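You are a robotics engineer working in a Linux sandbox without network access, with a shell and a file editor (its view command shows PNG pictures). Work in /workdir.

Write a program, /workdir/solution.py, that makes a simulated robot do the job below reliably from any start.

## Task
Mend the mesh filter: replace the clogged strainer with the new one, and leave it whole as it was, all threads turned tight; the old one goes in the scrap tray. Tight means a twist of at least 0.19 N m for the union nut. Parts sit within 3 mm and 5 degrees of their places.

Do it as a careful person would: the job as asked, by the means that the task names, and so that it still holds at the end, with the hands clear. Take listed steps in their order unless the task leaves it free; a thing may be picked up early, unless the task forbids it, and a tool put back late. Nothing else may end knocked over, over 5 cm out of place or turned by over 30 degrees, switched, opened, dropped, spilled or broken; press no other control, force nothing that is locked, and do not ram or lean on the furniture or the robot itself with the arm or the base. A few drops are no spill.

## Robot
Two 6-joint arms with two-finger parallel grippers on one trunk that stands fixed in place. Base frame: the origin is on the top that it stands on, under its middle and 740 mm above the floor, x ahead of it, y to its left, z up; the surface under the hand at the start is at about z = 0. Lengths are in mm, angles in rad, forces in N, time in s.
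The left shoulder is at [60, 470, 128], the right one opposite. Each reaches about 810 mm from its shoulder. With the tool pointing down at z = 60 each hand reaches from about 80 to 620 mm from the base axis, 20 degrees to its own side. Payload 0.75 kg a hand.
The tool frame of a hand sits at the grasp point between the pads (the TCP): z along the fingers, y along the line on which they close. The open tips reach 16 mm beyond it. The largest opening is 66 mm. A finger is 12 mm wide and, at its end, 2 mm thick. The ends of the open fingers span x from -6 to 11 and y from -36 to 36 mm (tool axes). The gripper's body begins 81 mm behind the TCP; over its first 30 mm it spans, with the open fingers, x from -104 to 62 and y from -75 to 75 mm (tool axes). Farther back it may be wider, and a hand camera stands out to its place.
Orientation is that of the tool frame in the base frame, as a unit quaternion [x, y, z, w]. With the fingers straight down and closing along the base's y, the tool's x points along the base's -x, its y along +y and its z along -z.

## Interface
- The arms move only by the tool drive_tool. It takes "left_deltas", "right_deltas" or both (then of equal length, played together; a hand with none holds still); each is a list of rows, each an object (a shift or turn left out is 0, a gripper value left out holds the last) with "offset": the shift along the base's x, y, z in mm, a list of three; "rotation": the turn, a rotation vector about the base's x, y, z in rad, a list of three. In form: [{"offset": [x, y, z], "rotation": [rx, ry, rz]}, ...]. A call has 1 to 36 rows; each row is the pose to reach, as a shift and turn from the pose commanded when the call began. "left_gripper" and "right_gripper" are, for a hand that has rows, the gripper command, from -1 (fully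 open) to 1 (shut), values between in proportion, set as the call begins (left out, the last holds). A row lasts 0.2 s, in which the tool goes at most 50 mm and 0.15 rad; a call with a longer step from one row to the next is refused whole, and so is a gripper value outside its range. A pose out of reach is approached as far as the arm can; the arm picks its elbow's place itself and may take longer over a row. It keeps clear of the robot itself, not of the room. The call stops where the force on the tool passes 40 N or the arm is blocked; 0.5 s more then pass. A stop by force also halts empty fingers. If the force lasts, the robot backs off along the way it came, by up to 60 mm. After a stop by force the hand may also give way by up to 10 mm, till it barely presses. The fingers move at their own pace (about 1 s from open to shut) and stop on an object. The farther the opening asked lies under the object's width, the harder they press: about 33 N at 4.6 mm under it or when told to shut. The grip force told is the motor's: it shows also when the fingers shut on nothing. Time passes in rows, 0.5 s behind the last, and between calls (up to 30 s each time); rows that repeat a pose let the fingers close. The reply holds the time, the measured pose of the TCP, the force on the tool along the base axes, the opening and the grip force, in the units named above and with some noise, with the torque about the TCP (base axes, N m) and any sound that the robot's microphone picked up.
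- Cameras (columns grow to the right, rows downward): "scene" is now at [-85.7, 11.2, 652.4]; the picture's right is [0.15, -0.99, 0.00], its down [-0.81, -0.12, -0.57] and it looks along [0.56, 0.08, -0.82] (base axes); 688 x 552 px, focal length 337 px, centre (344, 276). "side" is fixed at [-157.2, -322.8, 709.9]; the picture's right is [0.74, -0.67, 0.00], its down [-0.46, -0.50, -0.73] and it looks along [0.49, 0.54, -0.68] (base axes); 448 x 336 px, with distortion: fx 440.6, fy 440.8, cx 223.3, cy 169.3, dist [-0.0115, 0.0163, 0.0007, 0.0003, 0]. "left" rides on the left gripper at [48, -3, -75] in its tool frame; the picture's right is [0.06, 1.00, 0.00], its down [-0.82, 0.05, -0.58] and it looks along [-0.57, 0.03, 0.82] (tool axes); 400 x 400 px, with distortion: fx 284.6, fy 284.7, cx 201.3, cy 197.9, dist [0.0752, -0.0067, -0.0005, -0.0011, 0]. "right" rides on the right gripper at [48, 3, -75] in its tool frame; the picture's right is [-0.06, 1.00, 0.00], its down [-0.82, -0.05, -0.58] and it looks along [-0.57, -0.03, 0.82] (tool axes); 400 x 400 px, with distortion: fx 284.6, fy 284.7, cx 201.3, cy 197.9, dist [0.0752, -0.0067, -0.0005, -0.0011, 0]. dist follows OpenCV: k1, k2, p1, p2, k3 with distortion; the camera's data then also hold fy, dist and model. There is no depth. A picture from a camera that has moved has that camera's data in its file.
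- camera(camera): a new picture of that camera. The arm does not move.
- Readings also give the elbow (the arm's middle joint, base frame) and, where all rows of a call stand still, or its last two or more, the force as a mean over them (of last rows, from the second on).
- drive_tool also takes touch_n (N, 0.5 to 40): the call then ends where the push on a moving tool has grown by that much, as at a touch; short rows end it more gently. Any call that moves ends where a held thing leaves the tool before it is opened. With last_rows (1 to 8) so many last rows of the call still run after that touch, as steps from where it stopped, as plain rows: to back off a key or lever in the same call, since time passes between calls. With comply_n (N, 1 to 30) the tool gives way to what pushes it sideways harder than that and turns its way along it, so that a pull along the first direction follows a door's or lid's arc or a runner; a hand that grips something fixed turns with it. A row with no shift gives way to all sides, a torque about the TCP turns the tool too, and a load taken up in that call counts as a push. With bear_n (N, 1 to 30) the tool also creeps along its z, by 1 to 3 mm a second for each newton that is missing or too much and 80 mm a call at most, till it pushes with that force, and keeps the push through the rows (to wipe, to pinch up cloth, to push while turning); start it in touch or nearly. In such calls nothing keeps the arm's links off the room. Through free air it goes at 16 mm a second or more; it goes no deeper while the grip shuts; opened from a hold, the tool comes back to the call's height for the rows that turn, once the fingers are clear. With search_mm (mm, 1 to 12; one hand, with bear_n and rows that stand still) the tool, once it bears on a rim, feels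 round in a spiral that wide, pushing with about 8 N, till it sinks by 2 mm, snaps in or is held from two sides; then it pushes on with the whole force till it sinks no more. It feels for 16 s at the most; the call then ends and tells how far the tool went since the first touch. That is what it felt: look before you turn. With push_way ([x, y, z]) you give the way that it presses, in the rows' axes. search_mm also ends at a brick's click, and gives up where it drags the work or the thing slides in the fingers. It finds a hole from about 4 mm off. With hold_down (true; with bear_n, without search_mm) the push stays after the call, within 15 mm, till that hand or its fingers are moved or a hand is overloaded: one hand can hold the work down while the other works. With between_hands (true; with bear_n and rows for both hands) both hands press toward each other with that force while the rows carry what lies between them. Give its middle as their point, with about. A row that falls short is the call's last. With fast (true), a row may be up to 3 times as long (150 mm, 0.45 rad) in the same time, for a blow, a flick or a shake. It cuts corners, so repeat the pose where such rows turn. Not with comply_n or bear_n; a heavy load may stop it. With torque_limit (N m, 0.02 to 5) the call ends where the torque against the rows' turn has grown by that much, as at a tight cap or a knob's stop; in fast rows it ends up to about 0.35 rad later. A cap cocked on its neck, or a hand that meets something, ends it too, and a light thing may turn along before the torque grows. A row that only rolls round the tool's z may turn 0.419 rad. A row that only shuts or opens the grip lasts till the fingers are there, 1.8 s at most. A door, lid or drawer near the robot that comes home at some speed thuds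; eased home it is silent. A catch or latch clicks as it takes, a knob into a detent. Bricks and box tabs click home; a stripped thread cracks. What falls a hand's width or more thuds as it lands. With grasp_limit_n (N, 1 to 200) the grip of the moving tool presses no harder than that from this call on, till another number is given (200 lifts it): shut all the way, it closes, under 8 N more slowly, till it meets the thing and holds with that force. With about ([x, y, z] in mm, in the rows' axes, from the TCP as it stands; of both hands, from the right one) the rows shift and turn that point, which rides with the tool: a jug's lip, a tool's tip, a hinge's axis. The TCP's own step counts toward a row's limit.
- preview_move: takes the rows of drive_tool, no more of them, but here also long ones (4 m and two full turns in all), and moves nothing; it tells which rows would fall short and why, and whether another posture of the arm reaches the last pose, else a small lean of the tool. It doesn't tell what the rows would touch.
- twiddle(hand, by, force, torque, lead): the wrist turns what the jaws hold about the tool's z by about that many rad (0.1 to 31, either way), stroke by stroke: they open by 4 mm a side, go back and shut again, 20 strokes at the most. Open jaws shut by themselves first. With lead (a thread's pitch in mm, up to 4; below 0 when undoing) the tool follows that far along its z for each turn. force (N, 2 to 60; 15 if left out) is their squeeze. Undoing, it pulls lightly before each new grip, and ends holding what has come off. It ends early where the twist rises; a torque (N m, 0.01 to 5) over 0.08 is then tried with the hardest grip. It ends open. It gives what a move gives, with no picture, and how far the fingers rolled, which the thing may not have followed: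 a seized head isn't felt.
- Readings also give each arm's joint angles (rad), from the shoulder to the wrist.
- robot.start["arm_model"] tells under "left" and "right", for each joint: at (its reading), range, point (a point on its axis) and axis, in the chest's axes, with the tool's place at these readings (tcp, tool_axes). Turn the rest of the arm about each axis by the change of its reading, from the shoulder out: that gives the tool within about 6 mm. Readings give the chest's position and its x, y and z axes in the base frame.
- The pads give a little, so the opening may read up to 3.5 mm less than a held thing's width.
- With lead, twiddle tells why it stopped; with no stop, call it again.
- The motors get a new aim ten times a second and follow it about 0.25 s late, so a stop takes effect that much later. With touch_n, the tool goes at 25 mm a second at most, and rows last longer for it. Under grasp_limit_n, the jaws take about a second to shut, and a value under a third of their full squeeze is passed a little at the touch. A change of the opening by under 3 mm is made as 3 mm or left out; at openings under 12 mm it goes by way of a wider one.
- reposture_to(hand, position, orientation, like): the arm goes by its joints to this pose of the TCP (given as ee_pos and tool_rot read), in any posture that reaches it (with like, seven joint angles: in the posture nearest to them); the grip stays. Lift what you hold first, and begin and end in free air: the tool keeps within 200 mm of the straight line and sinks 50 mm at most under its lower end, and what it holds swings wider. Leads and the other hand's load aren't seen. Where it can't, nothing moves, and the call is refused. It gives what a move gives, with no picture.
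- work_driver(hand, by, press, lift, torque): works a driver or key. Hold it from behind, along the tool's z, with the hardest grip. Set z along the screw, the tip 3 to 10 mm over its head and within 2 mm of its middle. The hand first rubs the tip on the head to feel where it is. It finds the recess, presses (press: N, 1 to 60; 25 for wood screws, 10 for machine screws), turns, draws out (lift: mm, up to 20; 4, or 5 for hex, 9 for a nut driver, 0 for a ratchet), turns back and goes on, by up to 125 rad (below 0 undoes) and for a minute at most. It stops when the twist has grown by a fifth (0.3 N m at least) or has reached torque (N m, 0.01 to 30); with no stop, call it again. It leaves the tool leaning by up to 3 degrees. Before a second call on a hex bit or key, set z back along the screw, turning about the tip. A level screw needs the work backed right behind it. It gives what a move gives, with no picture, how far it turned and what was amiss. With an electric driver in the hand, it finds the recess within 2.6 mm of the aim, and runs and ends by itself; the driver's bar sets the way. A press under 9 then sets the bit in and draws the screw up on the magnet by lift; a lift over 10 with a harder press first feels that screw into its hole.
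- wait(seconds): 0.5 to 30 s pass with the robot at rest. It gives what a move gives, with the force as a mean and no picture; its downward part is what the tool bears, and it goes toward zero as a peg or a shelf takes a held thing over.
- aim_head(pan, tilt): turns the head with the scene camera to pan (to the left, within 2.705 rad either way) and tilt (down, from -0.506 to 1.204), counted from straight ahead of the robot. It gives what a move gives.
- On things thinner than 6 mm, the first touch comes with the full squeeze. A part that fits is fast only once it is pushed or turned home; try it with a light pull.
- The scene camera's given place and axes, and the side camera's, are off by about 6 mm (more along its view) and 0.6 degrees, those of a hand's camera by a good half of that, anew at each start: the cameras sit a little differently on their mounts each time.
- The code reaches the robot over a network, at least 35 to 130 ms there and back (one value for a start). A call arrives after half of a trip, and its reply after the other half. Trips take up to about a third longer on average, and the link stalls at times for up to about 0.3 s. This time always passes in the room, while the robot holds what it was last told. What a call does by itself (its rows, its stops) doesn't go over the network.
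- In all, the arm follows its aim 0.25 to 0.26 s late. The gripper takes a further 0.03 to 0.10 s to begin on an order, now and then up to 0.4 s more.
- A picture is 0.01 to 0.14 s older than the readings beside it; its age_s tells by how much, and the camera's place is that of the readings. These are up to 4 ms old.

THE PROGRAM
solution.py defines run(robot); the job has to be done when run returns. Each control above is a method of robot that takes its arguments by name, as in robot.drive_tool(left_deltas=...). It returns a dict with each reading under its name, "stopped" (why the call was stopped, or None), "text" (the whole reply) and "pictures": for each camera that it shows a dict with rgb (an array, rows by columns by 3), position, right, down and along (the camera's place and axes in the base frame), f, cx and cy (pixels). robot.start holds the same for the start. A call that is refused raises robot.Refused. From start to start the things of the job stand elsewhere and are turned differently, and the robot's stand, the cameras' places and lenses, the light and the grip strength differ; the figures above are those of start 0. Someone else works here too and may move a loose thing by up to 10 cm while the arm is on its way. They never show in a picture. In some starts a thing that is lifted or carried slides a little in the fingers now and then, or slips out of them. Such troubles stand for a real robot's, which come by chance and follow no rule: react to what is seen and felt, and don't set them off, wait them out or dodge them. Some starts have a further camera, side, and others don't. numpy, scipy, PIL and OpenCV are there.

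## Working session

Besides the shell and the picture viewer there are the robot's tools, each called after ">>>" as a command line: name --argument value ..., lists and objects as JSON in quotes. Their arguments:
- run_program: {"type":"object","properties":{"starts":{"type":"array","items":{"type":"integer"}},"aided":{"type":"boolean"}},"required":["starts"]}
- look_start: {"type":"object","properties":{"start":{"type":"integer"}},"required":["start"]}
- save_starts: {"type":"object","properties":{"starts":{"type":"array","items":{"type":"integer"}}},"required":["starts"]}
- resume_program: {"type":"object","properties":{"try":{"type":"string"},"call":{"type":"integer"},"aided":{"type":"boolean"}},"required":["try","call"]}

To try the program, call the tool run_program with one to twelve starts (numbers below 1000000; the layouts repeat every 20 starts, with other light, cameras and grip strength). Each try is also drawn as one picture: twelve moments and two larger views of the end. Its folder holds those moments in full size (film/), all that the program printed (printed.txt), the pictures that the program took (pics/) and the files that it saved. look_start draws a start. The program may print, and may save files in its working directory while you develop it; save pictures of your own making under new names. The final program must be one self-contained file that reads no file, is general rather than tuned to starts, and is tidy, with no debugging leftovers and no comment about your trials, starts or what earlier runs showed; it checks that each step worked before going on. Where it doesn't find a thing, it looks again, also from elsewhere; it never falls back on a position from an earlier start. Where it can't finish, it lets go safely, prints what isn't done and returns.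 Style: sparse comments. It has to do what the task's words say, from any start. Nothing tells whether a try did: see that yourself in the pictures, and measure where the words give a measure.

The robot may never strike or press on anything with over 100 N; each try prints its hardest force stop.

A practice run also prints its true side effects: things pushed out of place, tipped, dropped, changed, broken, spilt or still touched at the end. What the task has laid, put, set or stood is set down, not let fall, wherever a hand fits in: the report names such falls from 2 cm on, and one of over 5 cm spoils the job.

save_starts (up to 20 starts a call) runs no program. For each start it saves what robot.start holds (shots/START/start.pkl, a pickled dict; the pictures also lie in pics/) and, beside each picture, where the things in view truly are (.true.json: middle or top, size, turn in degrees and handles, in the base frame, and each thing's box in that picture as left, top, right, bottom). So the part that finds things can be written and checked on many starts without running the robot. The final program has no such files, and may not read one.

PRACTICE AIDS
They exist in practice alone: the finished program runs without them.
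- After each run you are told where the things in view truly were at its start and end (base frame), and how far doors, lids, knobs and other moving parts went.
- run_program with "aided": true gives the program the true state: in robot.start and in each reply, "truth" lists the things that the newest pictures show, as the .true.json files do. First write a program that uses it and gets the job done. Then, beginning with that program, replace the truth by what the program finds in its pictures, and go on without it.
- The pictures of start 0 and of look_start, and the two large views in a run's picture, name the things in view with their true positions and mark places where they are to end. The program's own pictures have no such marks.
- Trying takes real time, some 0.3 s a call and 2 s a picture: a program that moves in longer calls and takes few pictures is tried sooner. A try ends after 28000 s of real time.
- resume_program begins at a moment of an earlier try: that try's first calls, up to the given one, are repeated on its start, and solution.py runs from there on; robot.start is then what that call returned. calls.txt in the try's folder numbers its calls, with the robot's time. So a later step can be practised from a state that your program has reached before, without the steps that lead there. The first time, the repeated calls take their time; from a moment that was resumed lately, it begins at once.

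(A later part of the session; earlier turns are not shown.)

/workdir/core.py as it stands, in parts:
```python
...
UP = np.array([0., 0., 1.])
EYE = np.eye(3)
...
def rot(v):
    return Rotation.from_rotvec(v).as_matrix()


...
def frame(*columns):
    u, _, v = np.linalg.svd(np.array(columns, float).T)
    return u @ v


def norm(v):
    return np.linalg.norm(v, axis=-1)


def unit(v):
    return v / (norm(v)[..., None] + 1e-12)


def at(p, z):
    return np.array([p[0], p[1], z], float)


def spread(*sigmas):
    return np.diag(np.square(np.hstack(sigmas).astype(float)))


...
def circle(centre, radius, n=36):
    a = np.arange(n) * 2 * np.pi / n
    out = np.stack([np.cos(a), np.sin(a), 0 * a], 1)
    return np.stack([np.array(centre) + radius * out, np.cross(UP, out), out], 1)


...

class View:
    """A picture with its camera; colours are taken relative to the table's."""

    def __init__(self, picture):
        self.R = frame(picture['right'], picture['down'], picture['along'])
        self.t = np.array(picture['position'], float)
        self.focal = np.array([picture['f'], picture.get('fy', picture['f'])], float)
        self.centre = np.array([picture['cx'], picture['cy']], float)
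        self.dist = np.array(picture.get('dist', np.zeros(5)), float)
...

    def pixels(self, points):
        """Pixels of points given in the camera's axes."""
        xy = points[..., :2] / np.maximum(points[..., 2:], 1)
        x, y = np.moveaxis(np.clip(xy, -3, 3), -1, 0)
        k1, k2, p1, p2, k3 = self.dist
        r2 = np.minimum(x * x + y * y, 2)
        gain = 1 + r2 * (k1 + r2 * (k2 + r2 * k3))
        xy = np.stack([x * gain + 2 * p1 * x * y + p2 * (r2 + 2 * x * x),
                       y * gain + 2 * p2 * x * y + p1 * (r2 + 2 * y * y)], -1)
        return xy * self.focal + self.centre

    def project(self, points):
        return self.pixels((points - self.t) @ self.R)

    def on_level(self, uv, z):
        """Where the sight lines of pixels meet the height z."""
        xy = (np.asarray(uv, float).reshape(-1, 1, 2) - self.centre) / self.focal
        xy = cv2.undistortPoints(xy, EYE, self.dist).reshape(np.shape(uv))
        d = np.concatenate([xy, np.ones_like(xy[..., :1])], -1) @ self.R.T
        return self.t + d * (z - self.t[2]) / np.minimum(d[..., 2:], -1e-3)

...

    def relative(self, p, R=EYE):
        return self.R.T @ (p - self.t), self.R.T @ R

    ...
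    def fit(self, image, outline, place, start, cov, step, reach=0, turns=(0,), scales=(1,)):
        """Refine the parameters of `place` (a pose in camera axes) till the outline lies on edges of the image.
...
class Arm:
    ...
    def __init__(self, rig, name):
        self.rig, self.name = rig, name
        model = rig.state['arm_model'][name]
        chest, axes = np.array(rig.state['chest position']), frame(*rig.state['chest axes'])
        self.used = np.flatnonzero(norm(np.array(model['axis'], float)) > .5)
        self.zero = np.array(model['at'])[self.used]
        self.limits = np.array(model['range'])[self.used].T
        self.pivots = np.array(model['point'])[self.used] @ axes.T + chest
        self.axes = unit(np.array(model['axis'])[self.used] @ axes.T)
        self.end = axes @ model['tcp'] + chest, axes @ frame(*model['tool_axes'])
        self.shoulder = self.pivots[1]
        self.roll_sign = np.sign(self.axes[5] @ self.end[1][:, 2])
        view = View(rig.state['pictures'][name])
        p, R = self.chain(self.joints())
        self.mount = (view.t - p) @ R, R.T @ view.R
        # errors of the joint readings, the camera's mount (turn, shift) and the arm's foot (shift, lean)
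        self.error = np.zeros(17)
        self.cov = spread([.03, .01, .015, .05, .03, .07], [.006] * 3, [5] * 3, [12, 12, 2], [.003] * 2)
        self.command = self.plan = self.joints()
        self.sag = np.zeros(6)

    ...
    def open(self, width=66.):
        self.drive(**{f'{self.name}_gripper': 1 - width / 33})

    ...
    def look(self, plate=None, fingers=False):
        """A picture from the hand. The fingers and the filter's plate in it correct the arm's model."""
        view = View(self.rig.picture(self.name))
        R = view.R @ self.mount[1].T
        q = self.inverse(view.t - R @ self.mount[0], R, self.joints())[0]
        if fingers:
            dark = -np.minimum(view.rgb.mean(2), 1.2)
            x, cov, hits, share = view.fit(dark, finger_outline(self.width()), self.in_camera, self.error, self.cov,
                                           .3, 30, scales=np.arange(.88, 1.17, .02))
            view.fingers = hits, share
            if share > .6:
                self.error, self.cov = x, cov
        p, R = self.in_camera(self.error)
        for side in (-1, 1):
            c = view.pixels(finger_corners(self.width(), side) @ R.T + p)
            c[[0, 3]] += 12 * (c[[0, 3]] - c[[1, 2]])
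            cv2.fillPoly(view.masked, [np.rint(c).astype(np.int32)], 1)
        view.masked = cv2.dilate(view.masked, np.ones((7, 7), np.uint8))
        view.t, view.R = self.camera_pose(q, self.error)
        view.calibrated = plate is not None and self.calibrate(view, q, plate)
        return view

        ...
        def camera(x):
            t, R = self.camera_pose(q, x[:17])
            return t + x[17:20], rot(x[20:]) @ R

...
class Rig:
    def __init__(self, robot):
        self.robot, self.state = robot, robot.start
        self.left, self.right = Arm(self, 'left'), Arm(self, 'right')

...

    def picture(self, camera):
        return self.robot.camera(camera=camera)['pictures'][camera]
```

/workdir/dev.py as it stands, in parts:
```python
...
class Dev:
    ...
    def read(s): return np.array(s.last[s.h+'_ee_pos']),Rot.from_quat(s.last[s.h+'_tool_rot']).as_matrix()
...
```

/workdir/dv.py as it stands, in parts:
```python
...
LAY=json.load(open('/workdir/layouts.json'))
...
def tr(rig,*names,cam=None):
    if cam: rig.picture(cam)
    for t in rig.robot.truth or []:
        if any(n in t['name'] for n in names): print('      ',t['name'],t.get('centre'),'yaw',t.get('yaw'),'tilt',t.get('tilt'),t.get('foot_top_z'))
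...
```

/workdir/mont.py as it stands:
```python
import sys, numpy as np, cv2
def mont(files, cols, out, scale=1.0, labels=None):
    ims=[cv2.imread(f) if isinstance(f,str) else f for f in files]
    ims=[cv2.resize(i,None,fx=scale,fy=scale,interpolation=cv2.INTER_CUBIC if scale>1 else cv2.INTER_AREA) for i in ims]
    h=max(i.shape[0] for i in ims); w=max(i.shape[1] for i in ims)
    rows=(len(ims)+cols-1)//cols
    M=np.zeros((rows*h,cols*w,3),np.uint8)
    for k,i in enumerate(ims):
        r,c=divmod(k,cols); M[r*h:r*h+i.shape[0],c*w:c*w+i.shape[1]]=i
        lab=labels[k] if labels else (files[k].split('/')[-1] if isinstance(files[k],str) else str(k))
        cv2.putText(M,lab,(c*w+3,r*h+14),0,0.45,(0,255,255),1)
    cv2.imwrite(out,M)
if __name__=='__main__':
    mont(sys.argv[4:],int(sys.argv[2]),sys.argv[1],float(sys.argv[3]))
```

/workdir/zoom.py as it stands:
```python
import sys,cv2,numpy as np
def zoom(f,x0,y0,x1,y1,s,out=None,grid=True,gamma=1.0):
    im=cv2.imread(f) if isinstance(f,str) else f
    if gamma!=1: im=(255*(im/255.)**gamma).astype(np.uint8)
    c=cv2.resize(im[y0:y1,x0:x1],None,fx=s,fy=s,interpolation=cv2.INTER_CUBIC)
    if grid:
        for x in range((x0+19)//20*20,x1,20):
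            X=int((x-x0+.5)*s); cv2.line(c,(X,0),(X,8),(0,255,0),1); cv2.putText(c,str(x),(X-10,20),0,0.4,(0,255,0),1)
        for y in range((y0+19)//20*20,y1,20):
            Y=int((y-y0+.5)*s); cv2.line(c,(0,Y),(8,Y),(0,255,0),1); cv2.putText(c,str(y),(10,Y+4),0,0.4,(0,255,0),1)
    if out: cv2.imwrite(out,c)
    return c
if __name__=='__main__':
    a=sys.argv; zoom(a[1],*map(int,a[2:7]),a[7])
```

>>> resume_program --try "018_start10" --call 414 --aided true

```text
start 10: the program ran to its end; ended at 699 s after 45 calls; force stops 0; side effects: sieve nut is still touched; sieve bowl is still touched; picture: runs/019_start10/film.png
truly, at the start (base frame, mm): new strainer middle [405.0, -282.0, 31.0], turned 105.0 degrees; swirl plug middle [330.0, -50.0, 117.0], turned -90.0 degrees; filter bowl middle [330.0, -50.0, 103.0], turned -90.0 degrees; light guard sleeve middle [330.0, -50.0, 99.0], turned -90.0 degrees; union nut middle [330.0, -50.0, 57.0], turned -90.0 degrees; sieve scrap top [367.0, 175.0, 4.0], turned -93.0 degrees; scrap tray middle [367.0, 175.0, 15.0], turned -93.0 degrees; filter leaflet middle [584.0, -58.0, 133.0], turned -100.0 degrees
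truly, at the end (base frame, mm): swirl plug middle [329.0, -50.0, 117.0], turned -91.0 degrees; filter bowl middle [330.0, -50.0, 103.0], turned -23.0 degrees; light guard sleeve middle [330.0, -50.0, 99.0], turned -36.0 degrees; union nut middle [330.0, -50.0, 57.0], turned -58.0 degrees; clogged strainer middle [369.0, 176.0, 17.0], turned -134.0 degrees; sieve scrap top [367.0, 175.0, 4.0], turned -93.0 degrees; scrap tray middle [367.0, 175.0, 15.0], turned -93.0 degrees; filter leaflet middle [584.0, -58.0, 133.0], turned -100.0 degrees
, -50.0, 57.0] yaw -19.0 tilt 0 [48.0, 66.0]
cmd -0.700 moved -40.8 deg  lead 0.338 Nm T [-0.26  0.11  0.05] z 77.44 57.0 None []
cmd -0.640 moved -37.1 deg  lead 0.286 Nm T [ 0.17 -0.02  0.05] z 77.43 57.0 None []
cmd -0.580 moved -33.7 deg  lead 0.296 Nm T [-0.39  0.17  0.09] z 77.33 57.0 None []
cmd -0.520 moved -30.4 deg  lead 0.317 Nm T [-0.51  0.22  0.08] z 77.33 57.0 None []
cmd -0.460 moved -26.9 deg  lead 0.306 Nm T [-0.11 -0.05  0.08] z 77.34 57.0 None []
cmd -0.400 moved -23.6 deg  lead 0.327 Nm T [-0.04 -0.04  0.09] z 77.34 57.0 None []
cmd -0.340 moved -19.6 deg  lead 0.234 Nm T [-0.19  0.31  0.04] z 77.33 57.0 None []
cmd -0.280 moved -16.9 deg  lead 0.369 Nm T [-0.09 -0.02  0.12] z 77.33 57.0 None []
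cmd -0.220 moved -13.8 deg  lead 0.421 Nm T [-0.09  0.    0.2 ] z 77.33 57.0 None []
cmd -0.160 moved -10.4 deg  lead 0.431 Nm T [-0.37  0.25  0.22] z 77.24 57.0 None []
cmd -0.100 moved -7.2 deg  lead 0.473 Nm T [-0.45  0.62  0.21] z 77.23 57.0 None []
cmd -0.040 moved -4.4 deg  lead 0.587 Nm T [-0.44  0.38  0.28] z 77.23 57.0 None []
cmd 0.020 moved -0.8 deg  lead 0.566 Nm T [-0.33  0.26  0.32] z 77.23 57.0 None []
cmd 0.060 moved 0.8 deg  lead 0.691 Nm T [-0.42  0.32  0.37] z 77.24 57.0 None []
cmd 0.100 moved 3.2 deg  lead 0.670 Nm T [0.23 0.07 0.42] z 77.23 57.0 None []
cmd 0.140 moved 5.4 deg  lead 0.681 Nm T [-0.33  0.7   0.37] z 77.13 57.0 None []
cmd 0.180 moved 7.7 deg  lead 0.681 Nm T [-0.44  0.45  0.43] z 77.14 57.0 None []
cmd 0.220 moved 9.2 deg  lead 0.826 Nm T [-0.19  0.13  0.56] z 77.12 57.0 None []
       filter bowl [330.0, -50.0, 103.0] yaw -31.0 tilt 0 [50.0, 156.0]
       union nut [330.0, -50.0, 57.0] yaw -70.0 tilt 0 [48.0, 66.0]
cmd 0.180 moved 9.2 deg  lead 0.410 Nm T [-0.18  0.15  0.23] z 77.12 57.0 None []
cmd 0.140 moved 9.1 deg  lead 0.015 Nm T [-0.04 -0.03 -0.17] z 77.12 57.0 None []
cmd 0.100 moved 8.3 deg  lead -0.255 Nm T [-0.05 -0.21 -0.37] z 77.12 57.0 None []
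cmd 0.060 moved 6.2 deg  lead -0.297 Nm T [ 0.   -0.25 -0.4 ] z 77.12 57.0 None []
cmd 0.020 moved 3.9 deg  lead -0.286 Nm T [-0.53  0.68 -0.42] z 77.15 57.0 None []
cmd -0.020 moved 1.6 deg  lead -0.286 Nm T [ 0.11  0.01 -0.36] z 77.15 57.0 None []
cmd -0.060 moved -1.5 deg  lead -0.141 Nm T [ 0.16 -0.06 -0.4 ] z 77.15 57.0 None []
cmd -0.100 moved -3.2 deg  lead -0.255 Nm T [-0.1   0.46 -0.36] z 77.14 57.0 None []
       filter bowl [330.0, -50.0, 103.0] yaw -23.0 tilt 0 [50.0, 156.0]
       union nut [330.0, -50.0, 57.0] yaw -58.0 tilt 0 [48.0, 66.0]
```

```bash
cd /workdir && cat runs/019_start10/printed.txt
```

```text
417 shut r p [330.59 -50.28  77.32] z [0.24 0.01] roll -1.09 F [ -7.1 -12.    5.3] T [ 0.83 -0.49  0.04] w 57.0 23.1 t 652.5
cmd -0.040 moved 0.0 deg  lead -0.203 Nm T [ 0.18 -0.32 -0.29] z 77.22 57.0 None []
cmd -0.100 moved -3.4 deg  lead -0.214 Nm T [ 0.39 -0.21 -0.34] z 77.31 57.0 None []
cmd -0.160 moved -7.2 deg  lead -0.151 Nm T [ 0.49 -0.29 -0.27] z 77.32 57.0 None []
cmd -0.220 moved -11.0 deg  lead -0.078 Nm T [ 0.6  -0.28 -0.25] z 77.32 57.0 None []
cmd -0.280 moved -14.7 deg  lead -0.037 Nm T [-0.1  -0.02 -0.17] z 77.32 57.0 None []
cmd -0.340 moved -18.7 deg  lead 0.067 Nm T [-0.09  0.03 -0.11] z 77.32 57.0 None []
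cmd -0.400 moved -22.4 deg  lead 0.119 Nm T [-0.13  0.01 -0.05] z 77.32 57.0 None []
cmd -0.460 moved -25.6 deg  lead 0.067 Nm T [-0.16  0.09 -0.06] z 77.32 57.0 None []
cmd -0.520 moved -29.0 deg  lead 0.067 Nm T [-0.17  0.09 -0.04] z 77.32 57.0 None []
cmd -0.580 moved -32.7 deg  lead 0.109 Nm T [-0.17  0.03 -0.07] z 77.43 57.0 None []
cmd -0.640 moved -36.0 deg  lead 0.088 Nm T [-0.21  0.09 -0.05] z 77.44 57.0 None []
cmd -0.700 moved -39.6 deg  lead 0.119 Nm T [-0.27  0.09 -0.05] z 77.44 57.0 None []
cmd -0.760 moved -42.8 deg  lead 0.078 Nm T [ 0.25 -0.07 -0.07] z 77.44 57.0 None []
       union nut [330.0, -50.0, 57.0] yaw -19.0 tilt 0 [48.0, 66.0]
cmd -0.700 moved -40.8 deg  lead 0.338 Nm T [-0.26  0.11  0.05] z 77.44 57.0 None []
cmd -0.640 moved -37.1 deg  lead 0.286 Nm T [ 0.17 -0.02  0.05] z 77.43 57.0 None []
cmd -0.580 moved -33.7 deg  lead 0.296 Nm T [-0.39  0.17  0.09] z 77.33 57.0 None []
cmd -0.520 moved -30.4 deg  lead 0.317 Nm T [-0.51  0.22  0.08] z 77.33 57.0 None []
cmd -0.460 moved -26.9 deg  lead 0.306 Nm T [-0.11 -0.05  0.08] z 77.34 57.0 None []
cmd -0.400 moved -23.6 deg  lead 0.327 Nm T [-0.04 -0.04  0.09] z 77.34 57.0 None []
cmd -0.340 moved -19.6 deg  lead 0.234 Nm T [-0.19  0.31  0.04] z 77.33 57.0 None []
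cmd -0.280 moved -16.9 deg  lead 0.369 Nm T [-0.09 -0.02  0.12] z 77.33 57.0 None []
cmd -0.220 moved -13.8 deg  lead 0.421 Nm T [-0.09  0.    0.2 ] z 77.33 57.0 None []
cmd -0.160 moved -10.4 deg  lead 0.431 Nm T [-0.37  0.25  0.22] z 77.24 57.0 None []
cmd -0.100 moved -7.2 deg  lead 0.473 Nm T [-0.45  0.62  0.21] z 77.23 57.0 None []
cmd -0.040 moved -4.4 deg  lead 0.587 Nm T [-0.44  0.38  0.28] z 77.23 57.0 None []
cmd 0.020 moved -0.8 deg  lead 0.566 Nm T [-0.33  0.26  0.32] z 77.23 57.0 None []
cmd 0.060 moved 0.8 deg  lead 0.691 Nm T [-0.42  0.32  0.37] z 77.24 57.0 None []
cmd 0.100 moved 3.2 deg  lead 0.670 Nm T [0.23 0.07 0.42] z 77.23 57.0 None []
cmd 0.140 moved 5.4 deg  lead 0.681 Nm T [-0.33  0.7   0.37] z 77.13 57.0 None []
cmd 0.180 moved 7.7 deg  lead 0.681 Nm T [-0.44  0.45  0.43] z 77.14 57.0 None []
cmd 0.220 moved 9.2 deg  lead 0.826 Nm T [-0.19  0.13  0.56] z 77.12 57.0 None []
       filter bowl [330.0, -50.0, 103.0] yaw -31.0 tilt 0 [50.0, 156.0]
       union nut [330.0, -50.0, 57.0] yaw -70.0 tilt 0 [48.0, 66.0]
cmd 0.180 moved 9.2 deg  lead 0.410 Nm T [-0.18  0.15  0.23] z 77.12 57.0 None []
cmd 0.140 moved 9.1 deg  lead 0.015 Nm T [-0.04 -0.03 -0.17] z 77.12 57.0 None []
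cmd 0.100 moved 8.3 deg  lead -0.255 Nm T [-0.05 -0.21 -0.37] z 77.12 57.0 None []
cmd 0.060 moved 6.2 deg  lead -0.297 Nm T [ 0.   -0.25 -0.4 ] z 77.12 57.0 None []
cmd 0.020 moved 3.9 deg  lead -0.286 Nm T [-0.53  0.68 -0.42] z 77.15 57.0 None []
cmd -0.020 moved 1.6 deg  lead -0.286 Nm T [ 0.11  0.01 -0.36] z 77.15 57.0 None []
cmd -0.060 moved -1.5 deg  lead -0.141 Nm T [ 0.16 -0.06 -0.4 ] z 77.15 57.0 None []
cmd -0.100 moved -3.2 deg  lead -0.255 Nm T [-0.1   0.46 -0.36] z 77.14 57.0 None []
       filter bowl [330.0, -50.0, 103.0] yaw -23.0 tilt 0 [50.0, 156.0]
       union nut [330.0, -50.0, 57.0] yaw -58.0 tilt 0 [48.0, 66.0]
```

```bash
cd /workdir && python3 - <<'E'
from zoom import zoom
from mont import mont
P='runs/014_start10/pics/'
import glob
print(sorted(glob.glob('runs/018_start10/pics/*.png'))[:12])
fs=sorted(glob.glob('runs/018_start10/pics/*right.png'))
ims=[zoom(P+'196_left.png',150,140,250,240,5,gamma=.6),zoom(P+'170_right.png',155,50,255,150,5,gamma=.7),zoom(P+'184_right.png',155,90,255,190,5,gamma=.7),zoom(fs[1],130,30,280,180,3,gamma=.7),zoom(fs[2],130,30,280,180,3,gamma=.7),zoom(fs[3],130,50,280,200,3,gamma=.7)]
mont(ims,3,'v/a.png')
E
```

```text
['runs/018_start10/pics/332_right.png', 'runs/018_start10/pics/335_right.png', 'runs/018_start10/pics/340_right.png', 'runs/018_start10/pics/348_right.png', 'runs/018_start10/pics/350_right.png', 'runs/018_start10/pics/355_right.png', 'runs/018_start10/pics/366_right.png', 'runs/018_start10/pics/368_right.png', 'runs/018_start10/pics/370_right.png', 'runs/018_start10/pics/372_right.png', 'runs/018_start10/pics/374_right.png', 'runs/018_start10/pics/376_right.png']
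```

View /workdir/v/a.png

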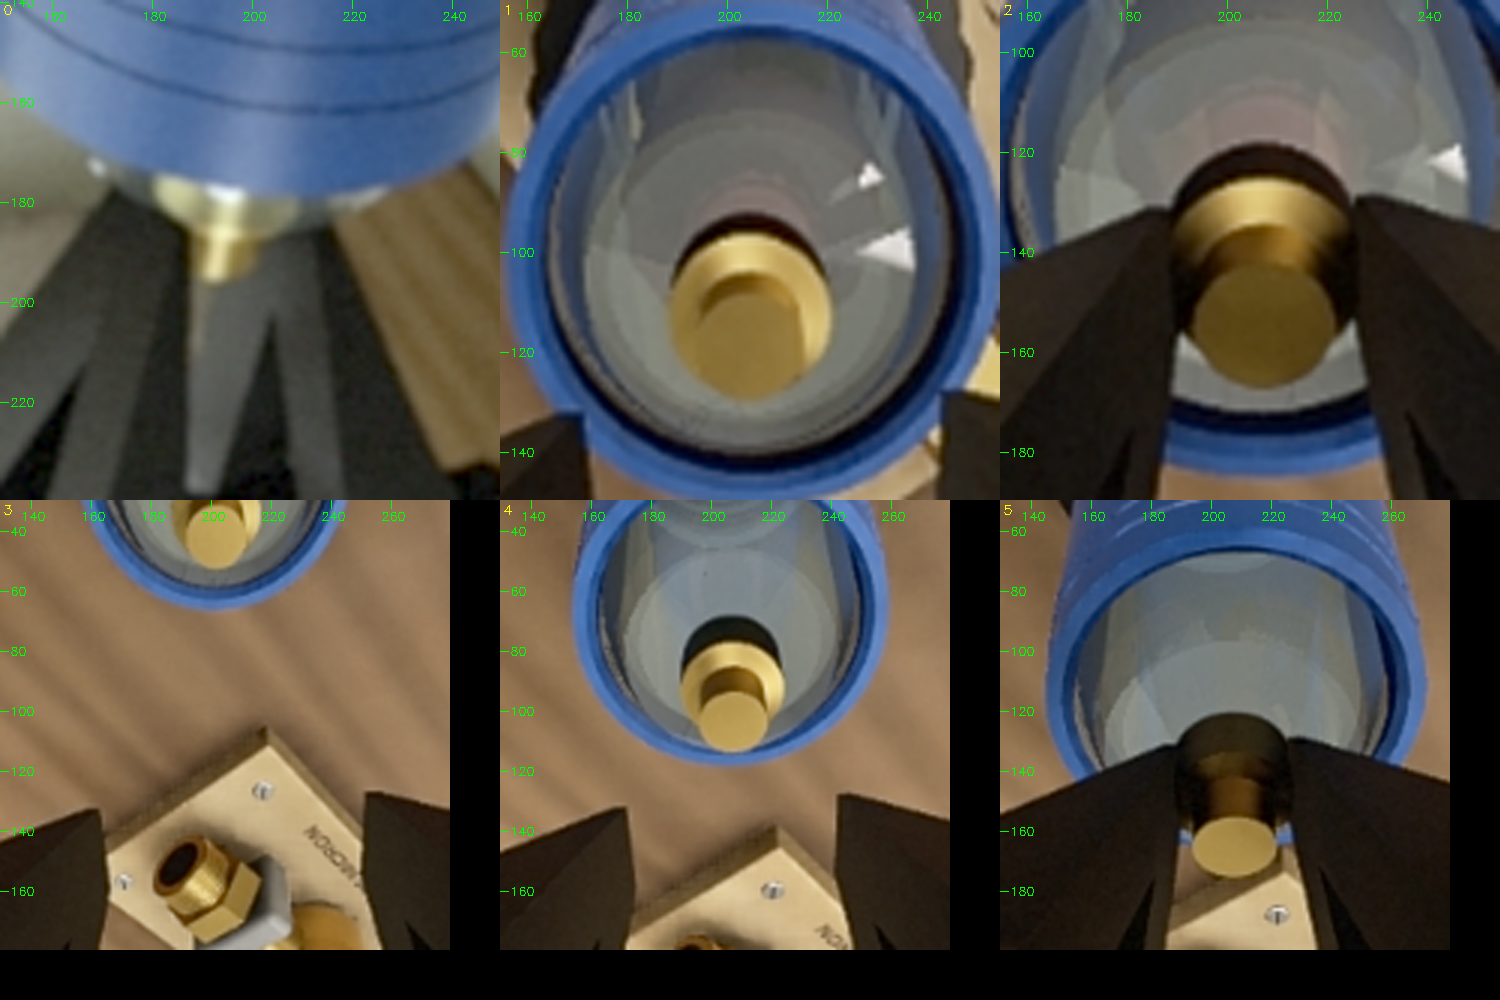

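```bash
cd /workdir && python3 - <<'E'
s=open('core.py').read()
a=s.index("class View:");b=s.index("    def pixels(self, points):")
s=s[:a]+'''def table_colour(picture):
    some = picture['rgb'][::4, ::4].reshape(-1, 3) + 1.
    wood = (some[:, 0] > 45) & (some[:, 0] > 1.25 * some[:, 2]) & (some[:, 0] < 1.8 * some[:, 1])
    return np.median(some[wood] if wood.sum() > 200 else some, 0)


class View:
    """A picture with its camera; colours are taken relative to the table's."""

    def __init__(self, picture, table):
        self.R = frame(picture['right'], picture['down'], picture['along'])
        self.t = np.array(picture['position'], float)
        self.focal = np.array([picture['f'], picture.get('fy', picture['f'])], float)
        self.centre = np.array([picture['cx'], picture['cy']], float)
        self.dist = np.array(picture.get('dist', np.zeros(5)), float)
        self.rgb = cv2.GaussianBlur((picture['rgb'] / table).astype(np.float32), (0, 0), .7)
        r, g, b = self.rgb.transpose(2, 0, 1)
        self.light = (g + b) / 2
        self.pale = b - r
        self.red = r - g
        self.blue = b - 3 * r
        self.wood = (abs(b - r) < .3 * r) & (abs(g - r) < .16 * r) & (r > .25)
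        self.masked = np.pad(np.zeros(np.subtract(g.shape, 8), np.uint8), 4, constant_values=1)

'''+s[b:]
s=s.replace('''    def relative(self, p, R=EYE):''','''    def cover(self, mask, points):
        """The share of the points, along their last axis but one, that show the mask."""
        u, v = np.moveaxis(np.rint(self.project(points)).astype(int), -1, 0)
        mask = mask & (self.masked == 0)
        return mask[np.clip(v, 0, mask.shape[0] - 1), np.clip(u, 0, mask.shape[1] - 1)].mean(-1)

    def find(self, mask, shape, places):
        """At which place an upright cylinder of the mask's colour best stands free on the table, and how well."""
        foot, top, radius, margin = shape
        ring = circle((0, 0, 0), 1, 12)[:, 0]
        height = ((foot + top) / 2 + np.sign(ring[:, 0].round(2)) * (top - foot) / 2)[:, None] * UP
        ahead = unit((places - self.t) * (1, 1, 0))[:, None]
        out = ring[:, :1] * ahead + ring[:, 1:2] * np.cross(UP, ahead)
        middle = places[:, None] + height
        score = (self.cover(mask, np.hstack([middle + .8 * radius * out, middle - .4 * radius * ahead]))
                 + self.cover(self.wood, middle + (radius + margin) * out) - 1)
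        best = places[score.argmax()]
        good = (score > score.max() - .08) & (norm(places - best) < radius)
        return places[good].mean(0), score.max()

    def relative(self, p, R=EYE):''')
s=s.replace('''def spread(*sigmas):''','''def grid(centre, reach, step):
    steps = np.arange(-reach, reach + .1, step)
    points = np.stack(np.meshgrid(steps, steps, [0]), -1).reshape(-1, 3)
    return at(centre, 0) + points[norm(points) <= reach]


def spread(*sigmas):''')
s=s.replace("view = View(rig.state['pictures'][name])","view = View(rig.state['pictures'][name], rig.tables[name])")
s=s.replace("view = View(self.rig.picture(self.name))","view = self.rig.view(self.name)")
s=s.replace("""        self.left, self.right = Arm""","""        self.tables = {name: table_colour(picture) for name, picture in self.state['pictures'].items()}
        self.left, self.right = Arm""")
s=s.replace("""    def picture(self, camera):
        return self.robot.camera(camera=camera)['pictures'][camera]""","""    def view(self, camera):
        return View(self.robot.camera(camera=camera)['pictures'][camera], self.tables[camera])""")
open('core.py','w').write(s)
s=open('dv.py').read()
s=s.replace("rig.picture(cam)","rig.view(cam)")
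open('dv.py','w').write(s)
E
cat > t2.py <<'E'
from dv import *
import time
from mont import mont
def find_filter(view):
    n,labels,stats,centres=cv2.connectedComponentsWithStats((view.blue>.1).astype(np.uint8))
    best=0,None,None
    for k in 1+np.argsort(-stats[1:,4])[:8]:
        p=at(view.on_level(centres[k],95),0)
        if stats[k,4]<40 or norm(p)>700: continue
        for yaw in np.arange(12)*np.pi/12:
            x,_,hits,share=view.fit(view.light,plate_outline,lambda x:view.relative(at(x,0),rot(x[2]*UP)),[*p[:2],yaw],spread(15,15,.3),.16,6,(-.1,0,.1))
            if hits*share>best[0] and norm(x[:2]-p[:2])<20: best=hits*share,x,(hits,share,x[:2]-p[:2])
    return best
ims=[]
for s in range(20):
    st=pickle.load(open(f'shots/{s}/start.pkl','rb'));L=LAY[str(s)]
    for cam in ('scene',):
        if cam not in st['pictures']: continue
        pic=st['pictures'][cam];v=View(pic,table_colour(pic));t=time.time()
        sc,x,h=find_filter(v)
        places=grid(L['F'],420,4);places=places[(norm(places)>90)&(places[:,0]>20)]
        N,sn=v.find(v.pale>.35,(0,62,13,7),places)
        T,stt=v.find(v.pale>.35,(4,20,52,55),places[::3])
        print(s,cam,'F',None if x is None else (x[:2]-L['F'],round(np.degrees(x[2]),1),h),'N',N[:2]-L['N'],'%.2f'%sn,'T',T[:2]-L['T'],'%.2f'%stt,'%.1fs'%(time.time()-t))
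        if s<6: ims.append((np.dstack([v.pale>.35,v.wood,v.red>.45*v.rgb[...,0]])*255).astype(np.uint8))
mont(ims,3,'v/a.png',.8)
E
python3 t2.py
```

```text
0 scene F (array([-3.03,  4.4 ]), np.float64(-0.2), (81, np.float64(0.84375), array([12.32,  0.23]))) N [-4.  5.] 0.79 T [-4.33  5.33] 1.00 0.8s
1 scene F (array([1.61, 4.27]), np.float64(0.4), (90, np.float64(0.8571428571428571), array([10.57, -2.74]))) N [1. 0.] 0.96 T [5.33 7.44] 1.00 0.7s
2 scene F (array([-4.82,  3.8 ]), np.float64(-0.2), (80, np.float64(0.8333333333333334), array([15.51,  0.03]))) N [-7.  6.] 0.92 T [4.4 5.4] 0.96 0.5s
3 scene F (array([-4.98,  1.32]), np.float64(0.4), (97, np.float64(0.8584070796460177), array([12.29, -4.43]))) N [-8.  1.] 1.00 T [-2.48  1.52] 1.00 0.8s
4 scene F (array([8.59, 1.23]), np.float64(-0.0), (74, np.float64(0.7708333333333334), array([ 9.3 , -0.36]))) N [13.67 -1.67] 0.75 T [12.8 13. ] 1.00 0.8s
5 scene F (array([-2.4 ,  4.03]), np.float64(-0.1), (123, np.float64(0.8978102189781022), array([10.32, -2.93]))) N [-4.  5.] 1.00 T [2. 9.] 1.00 0.9s
6 scene F (array([4.81, 1.25]), np.float64(0.1), (87, np.float64(0.8877551020408163), array([14.01, -0.59]))) N [1. 0.] 0.92 T [11.89  5.26] 1.00 0.5s
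7 scene F (array([-3.11,  6.35]), np.float64(0.5), (103, np.float64(0.7686567164179104), array([ 9.48, -0.11]))) N [-5.67 13.  ] 0.83 T [2.8 2. ] 1.00 0.9s
8 scene F (array([ 1.22, -3.09]), np.float64(0.0), (96, np.float64(0.8571428571428571), array([11.64, -3.92]))) N [ 1. -4.] 0.96 T [5.78 0.44] 1.00 0.7s
9 scene F (array([ 2.74, -0.1 ]), np.float64(0.1), (96, np.float64(0.8571428571428571), array([10.52, -4.23]))) N [ 3. -1.] 0.79 T [3.18 4.59] 1.00 0.7s
10 scene F (array([2.31, 1.96]), np.float64(0.2), (82, np.float64(0.8367346938775511), array([13.49, -0.8 ]))) N [6.33 0.  ] 0.92 T [9.75 3.  ] 1.00 0.5s
11 scene F (array([10.73,  8.13]), np.float64(-0.2), (82, np.float64(0.8367346938775511), array([13.94,  1.86]))) N [6. 6.] 0.75 T [16.5 10. ] 1.00 0.5s
12 scene F (array([-10.84,   2.65]), np.float64(0.5), (122, np.float64(0.8840579710144928), array([ 9.54, -0.13]))) N [-14.   3.] 0.83 T [-12.67  -2.  ] 1.00 0.5s
13 scene F (array([-4.15, -1.4 ]), np.float64(0.2), (120, np.float64(0.8823529411764706), array([ 9.11, -2.72]))) N [-1. -4.] 0.96 T [-0.8   2.87] 1.00 0.8s
14 scene F (array([-5.46,  2.1 ]), np.float64(0.1), (119, np.float64(0.8880597014925373), array([11.96, -1.8 ]))) N [-6.  2.] 0.83 T [-3.4  2.6] 1.00 0.7s
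15 scene F (array([11.77,  3.19]), np.float64(0.5), (128, np.float64(0.9411764705882353), array([10.85, -2.62]))) N [14.  2.] 0.96 T [10.2  9. ] 1.00 0.7s
16 scene F (array([-8.77,  0.94]), np.float64(-0.4), (83, np.float64(0.8383838383838383), array([13.11, -2.63]))) N [-10.   1.] 0.88 T [-2.26  0.16] 1.00 0.5s
17 scene F (array([-0.45, -6.29]), np.float64(-0.1), (123, np.float64(0.8913043478260869), array([10.72, -3.77]))) N [ 158. -296.] 0.62 T [ 3.53 -3.82] 1.00 0.5s
18 scene F (array([12.88,  0.2 ]), np.float64(-0.4), (70, np.float64(0.7142857142857143), array([12.19, -0.49]))) N [12.  1.] 0.62 T [20.14  9.  ] 0.96 0.7s
19 scene F (array([6.96, 4.43]), np.float64(0.2), (89, np.float64(0.8557692307692307), array([11.68, -2.19]))) N [9. 3.] 1.00 T [3.2 7.8] 0.92 0.9s
```

View /workdir/v/a.png

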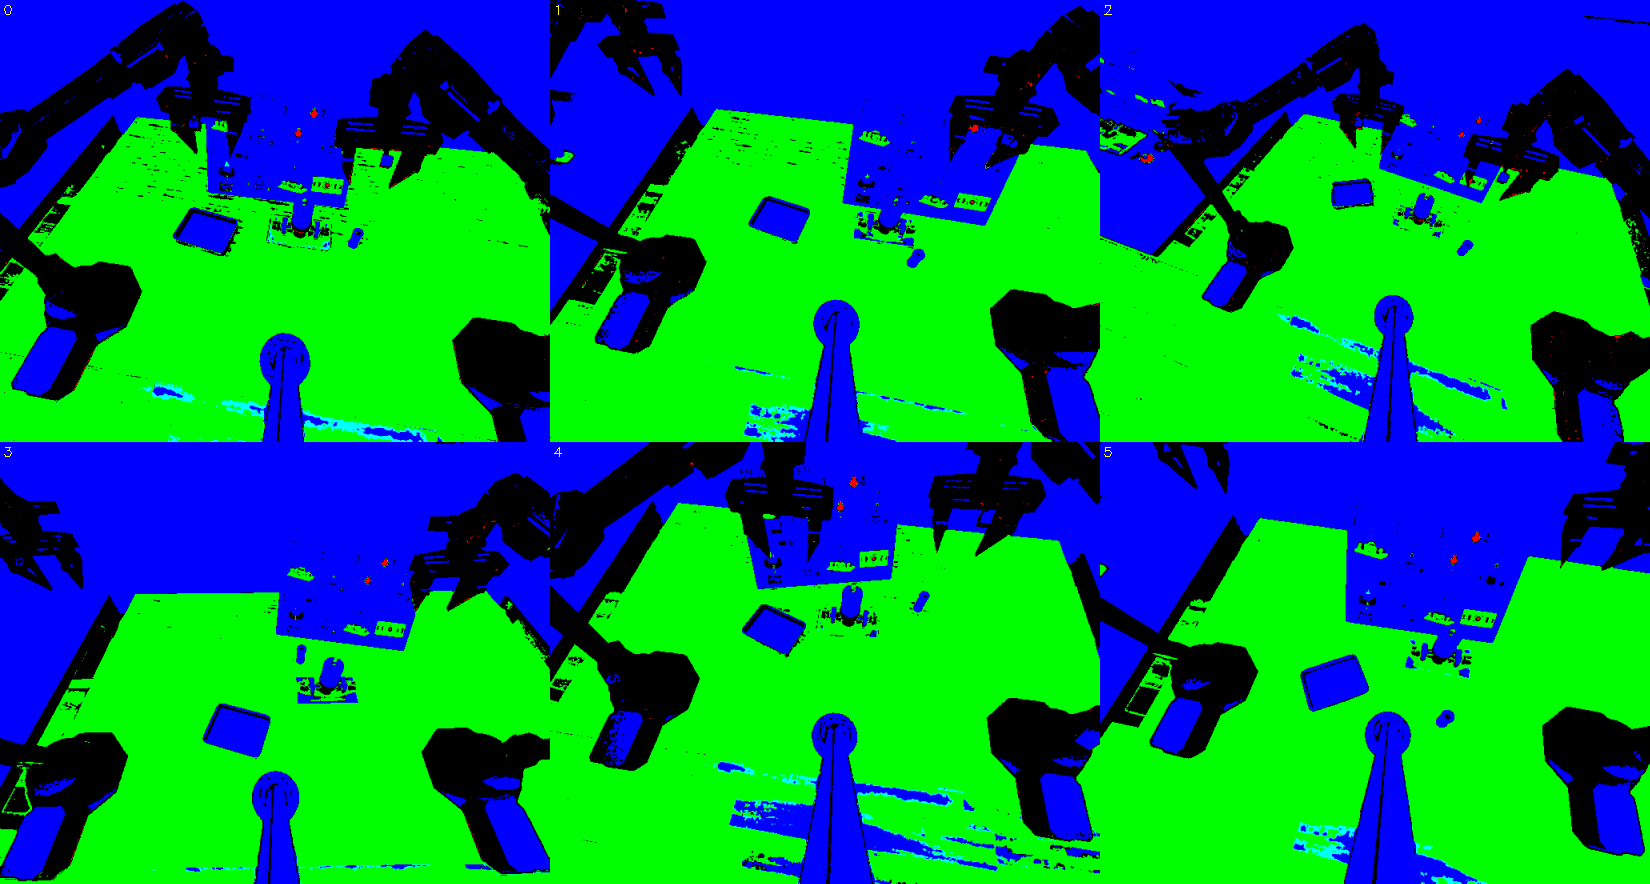

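```bash
cd /workdir && cat > t3.py <<'E'
from dv import *
from mont import mont
from zoom import zoom
ims=[]
for s in (17,18,11,4):
    st=pickle.load(open(f'shots/{s}/start.pkl','rb'));L=LAY[str(s)]
    pic=st['pictures']['scene'];v=View(pic,table_colour(pic))
    u,w=v.project(at(L['N'],31)).astype(int)
    ims.append(zoom(pic['rgb'][...,::-1].copy(),u-50,w-50,u+50,w+50,4,grid=False))
    ims.append(zoom((np.dstack([v.pale>.35,v.wood,v.red>.45*v.rgb[...,0]])*255).astype(np.uint8),u-50,w-50,u+50,w+50,4,grid=False))
mont(ims,4,'v/a.png')
E
python3 t3.py
```

```text
(no output)
```

View /workdir/v/a.png

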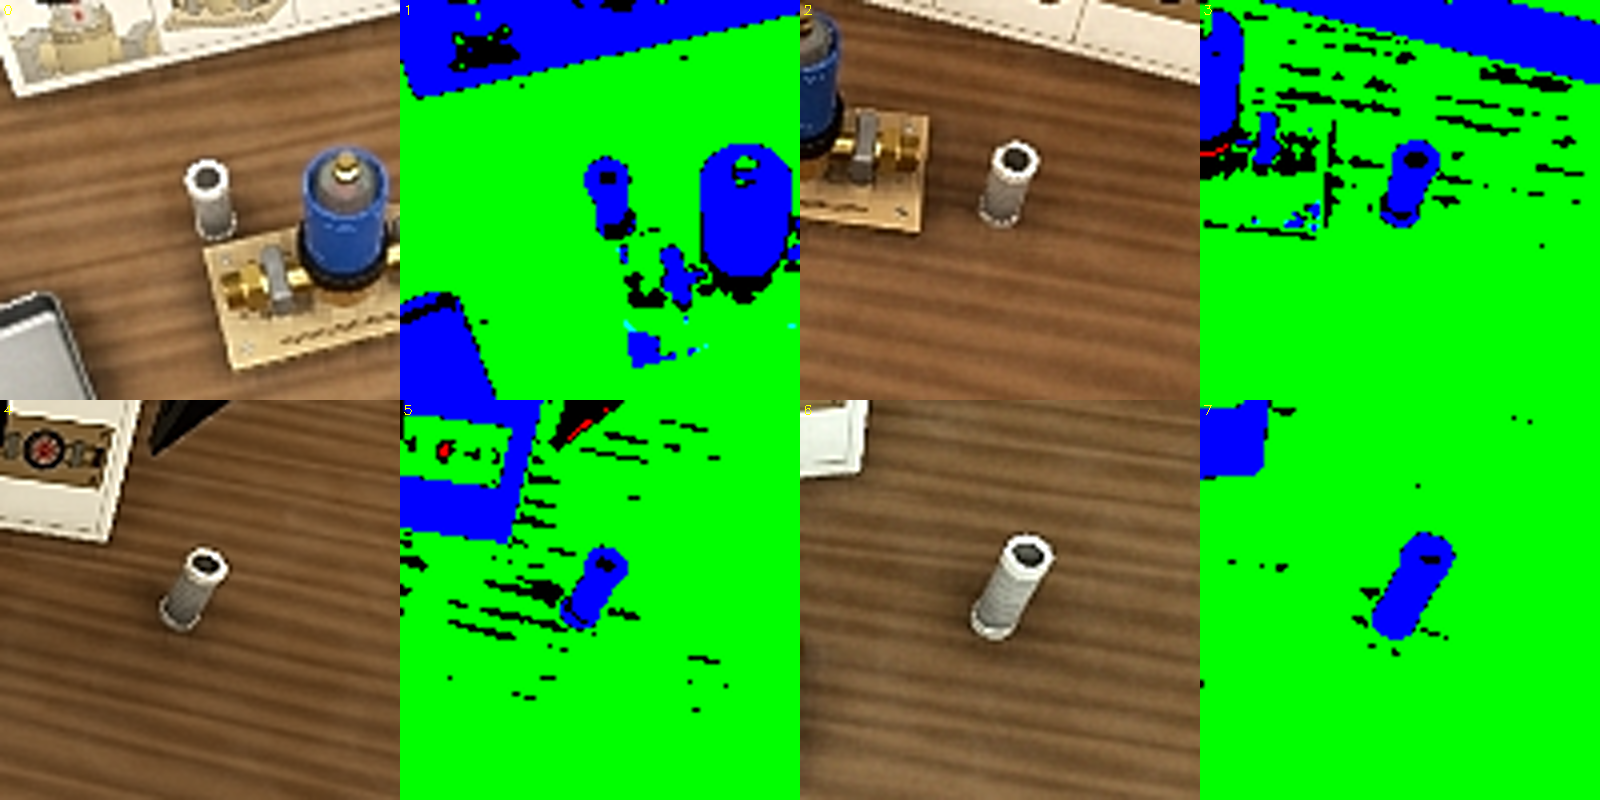

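```bash
cd /workdir && python3 - <<'E'
s=open('core.py').read()
s=s.replace("        self.wood = (abs(b - r) < .3 * r) & (abs(g - r) < .16 * r) & (r > .25)\n","        self.grey = b > 1.35 * r + .05\n        self.wood = ~self.grey & (g > .7 * r) & (r > .2)\n")
s=s.replace("""                 + self.cover(self.wood, middle + (radius + margin) * out) - 1)""","""                 - 2 * self.cover(~self.wood, middle + (radius + margin) * out))""")
open('core.py','w').write(s)
s=open('t2.py').read()
s=s.replace("v.pale>.35","v.grey").replace("for cam in ('scene',)","for cam in ('scene','side')").replace("sc,x,h=find_filter(v)","x=None")
s=s.replace("        print(s,cam","        sn2=v.find(v.grey,(0,62,13,7),places[norm(places-at(L['N'],0))>35]);st2=v.find(v.grey,(4,20,52,55),places[norm(places-at(L['T'],0))>90])\n        print(s,cam").replace("'%.2f'%sn,","'%.2f'%sn,sn2[0],'%.2f'%sn2[1],").replace("'%.2f'%stt,","'%.2f'%stt,'%.2f'%st2[1],")
open('t2.py','w').write(s)
E
python3 t2.py
```

```text
0 scene F None N [-6.33  3.67] 0.88 [330. -44.   0.] 0.58 T [6.   9.62] 1.00 0.71 0.4s
0 side F None N [3. 5.] 0.96 [320. -52.   0.] 0.33 T [7.3  8.73] 1.00 0.71 0.3s
1 scene F None N [3. 2.] 1.00 [290. -52.   0.] 0.62 T [6.34 8.66] 1.00 0.58 0.3s
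1 side F None N [1. 0.] 0.71 [ 336. -400.    0.] 0.50 T [4.75 3.25] 1.00 0.71 0.3s
2 scene F None N [-5.  6.] 1.00 [330. -44.   0.] 0.50 T [6.1  4.86] 1.00 0.79 0.3s
2 side F None N [ 2.33 -1.33] 1.00 [322. -56.   0.] 0.38 T [7.67 5.74] 1.00 0.79 0.3s
3 scene F None N [-8.  1.] 1.00 [ 280. -206.    0.] 0.42 T [0.42 3.21] 1.00 0.83 0.3s
3 side F None N [ 14. -25.] 0.88 [ 412. -116.    0.] 0.62 T [ 10.6 -39. ] 1.00 0.83 0.3s
4 scene F None N [13. -3.] 1.00 [346.  52.   0.] 0.58 T [16.85 11.45] 1.00 0.67 0.4s
4 side F None N [11. 17.] 0.96 [ 434. -172.    0.] 0.46 T [11.05 26.63] 1.00 0.58 0.3s
5 scene F None N [-2.  3.] 1.00 [236. -52.   0.] 0.62 T [2.86 7.29] 1.00 0.58 0.3s
5 side F None N [ 2. 11.] 0.96 [ 330. -224.    0.] 0.38 T [ 264.4 -613.6] 0.79 0.79 0.3s
6 scene F None N [5. 0.] 1.00 [344.  -2.   0.] 0.54 T [13.23  6.  ] 1.00 0.88 0.3s
6 side F None N [-5.  0.] 0.96 [ 246. -246.    0.] 0.42 T [0.4  5.94] 1.00 0.83 0.3s
7 scene F None N [-3. 11.] 0.96 [230.  56.   0.] 0.67 T [ 4.53 -0.11] 1.00 0.58 0.3s
7 side F None N [-11.  11.] 0.96 [206.  68.   0.] 0.38 T [1.31 5.59] 1.00 0.67 0.3s
8 scene F None N [-1. -4.] 0.96 [ 284. -210.    0.] 0.38 T [ 8.97 -1.48] 1.00 0.88 0.3s
8 side F None N [4.33 2.67] 1.00 [ 280. -194.    0.] 0.46 T [10.14  5.86] 1.00 0.83 0.3s
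9 scene F None N [4. 0.] 0.96 [ 292. -210.    0.] 0.42 T [7.33 1.85] 1.00 0.88 0.3s
9 side F None N [10. -2.] 0.50 [266. -86.   0.] 0.46 T [ 16.27 -12.  ] 1.00 0.67 0.3s
10 scene F None N [7.67 1.33] 1.00 [338.   2.   0.] 0.58 T [9.13 5.  ] 1.00 0.71 0.4s
10 side F None N [5. 4.] 0.79 [ 414. -318.    0.] 0.38 T [ 4.29 -1.77] 1.00 0.79 0.4s
11 scene F None N [10.  6.] 0.92 [346.  14.   0.] 0.50 T [20.73 12.27] 1.00 0.58 0.4s
11 side F None N [6.67 3.33] 0.96 [318. 115.   0.] 0.38 T [ -86. -541.] 0.67 0.67 0.4s
12 scene F None N [-12.     1.67] 0.83 [176.  52.   0.] 0.67 T [-14.5   6.5] 1.00 0.83 0.3s
12 side F None N [4. 3.] 1.00 [ 424. -124.    0.] 0.42 T [12.4 12.8] 1.00 0.83 0.3s
13 scene F None N [-3. -2.] 1.00 [ 232. -156.    0.] 0.46 T [2.43 1.57] 1.00 0.71 0.3s
13 side F None N [ 194. -178.] 0.42 [ 461. -418.    0.] 0.42 T [ 6.49 19.49] 1.00 0.79 0.3s
14 scene F None N [-5.  2.] 1.00 [230.  -2.   0.] 0.50 T [-1.74  3.16] 1.00 0.71 0.3s
14 side F None N [  7. -10.] 0.92 [ 358. -214.    0.] 0.46 T [-1.5 -3. ] 1.00 0.79 0.3s
15 scene F None N [14.  2.] 1.00 [250. -52.   0.] 0.62 T [12.86  8.21] 1.00 0.75 0.4s
15 side F None N [0. 0.] 1.00 [ 218. -155.    0.] 0.42 T [31. -4.] 0.92 0.54 0.3s
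16 scene F None N [-10.   1.] 1.00 [330. -56.   0.] 0.50 T [0.62 1.5 ] 1.00 0.67 0.4s
16 side F None N [ 2. -3.] 0.96 [326. -36.   0.] 0.33 T [ 164.6 -273.4] 0.83 0.88 0.4s
17 scene F None N [ 2. -6.] 0.96 [190. -60.   0.] 0.62 T [ 6.34 -3.62] 1.00 0.83 0.3s
17 side F None N [-0.67 -1.33] 0.88 [174. -32.   0.] 0.38 T [  4.62 -21.46] 1.00 0.83 0.3s
18 scene F None N [14. -5.] 0.96 [ 462. -234.    0.] 0.46 T [32.48 14.33] 1.00 0.71 0.3s
18 side F None N [ -6.67 -22.33] 0.71 [506. 152.   0.] 0.46 T [ 2.4 -8.2] 1.00 0.79 0.4s
19 scene F None N [9. 5.] 1.00 [296. -50.   0.] 0.62 T [10.67  7.33] 1.00 0.62 0.4s
19 side F None N [-5.67  4.33] 1.00 [ 392. -288.    0.] 0.46 T [ 6. 27.] 1.00 0.62 0.4s
```

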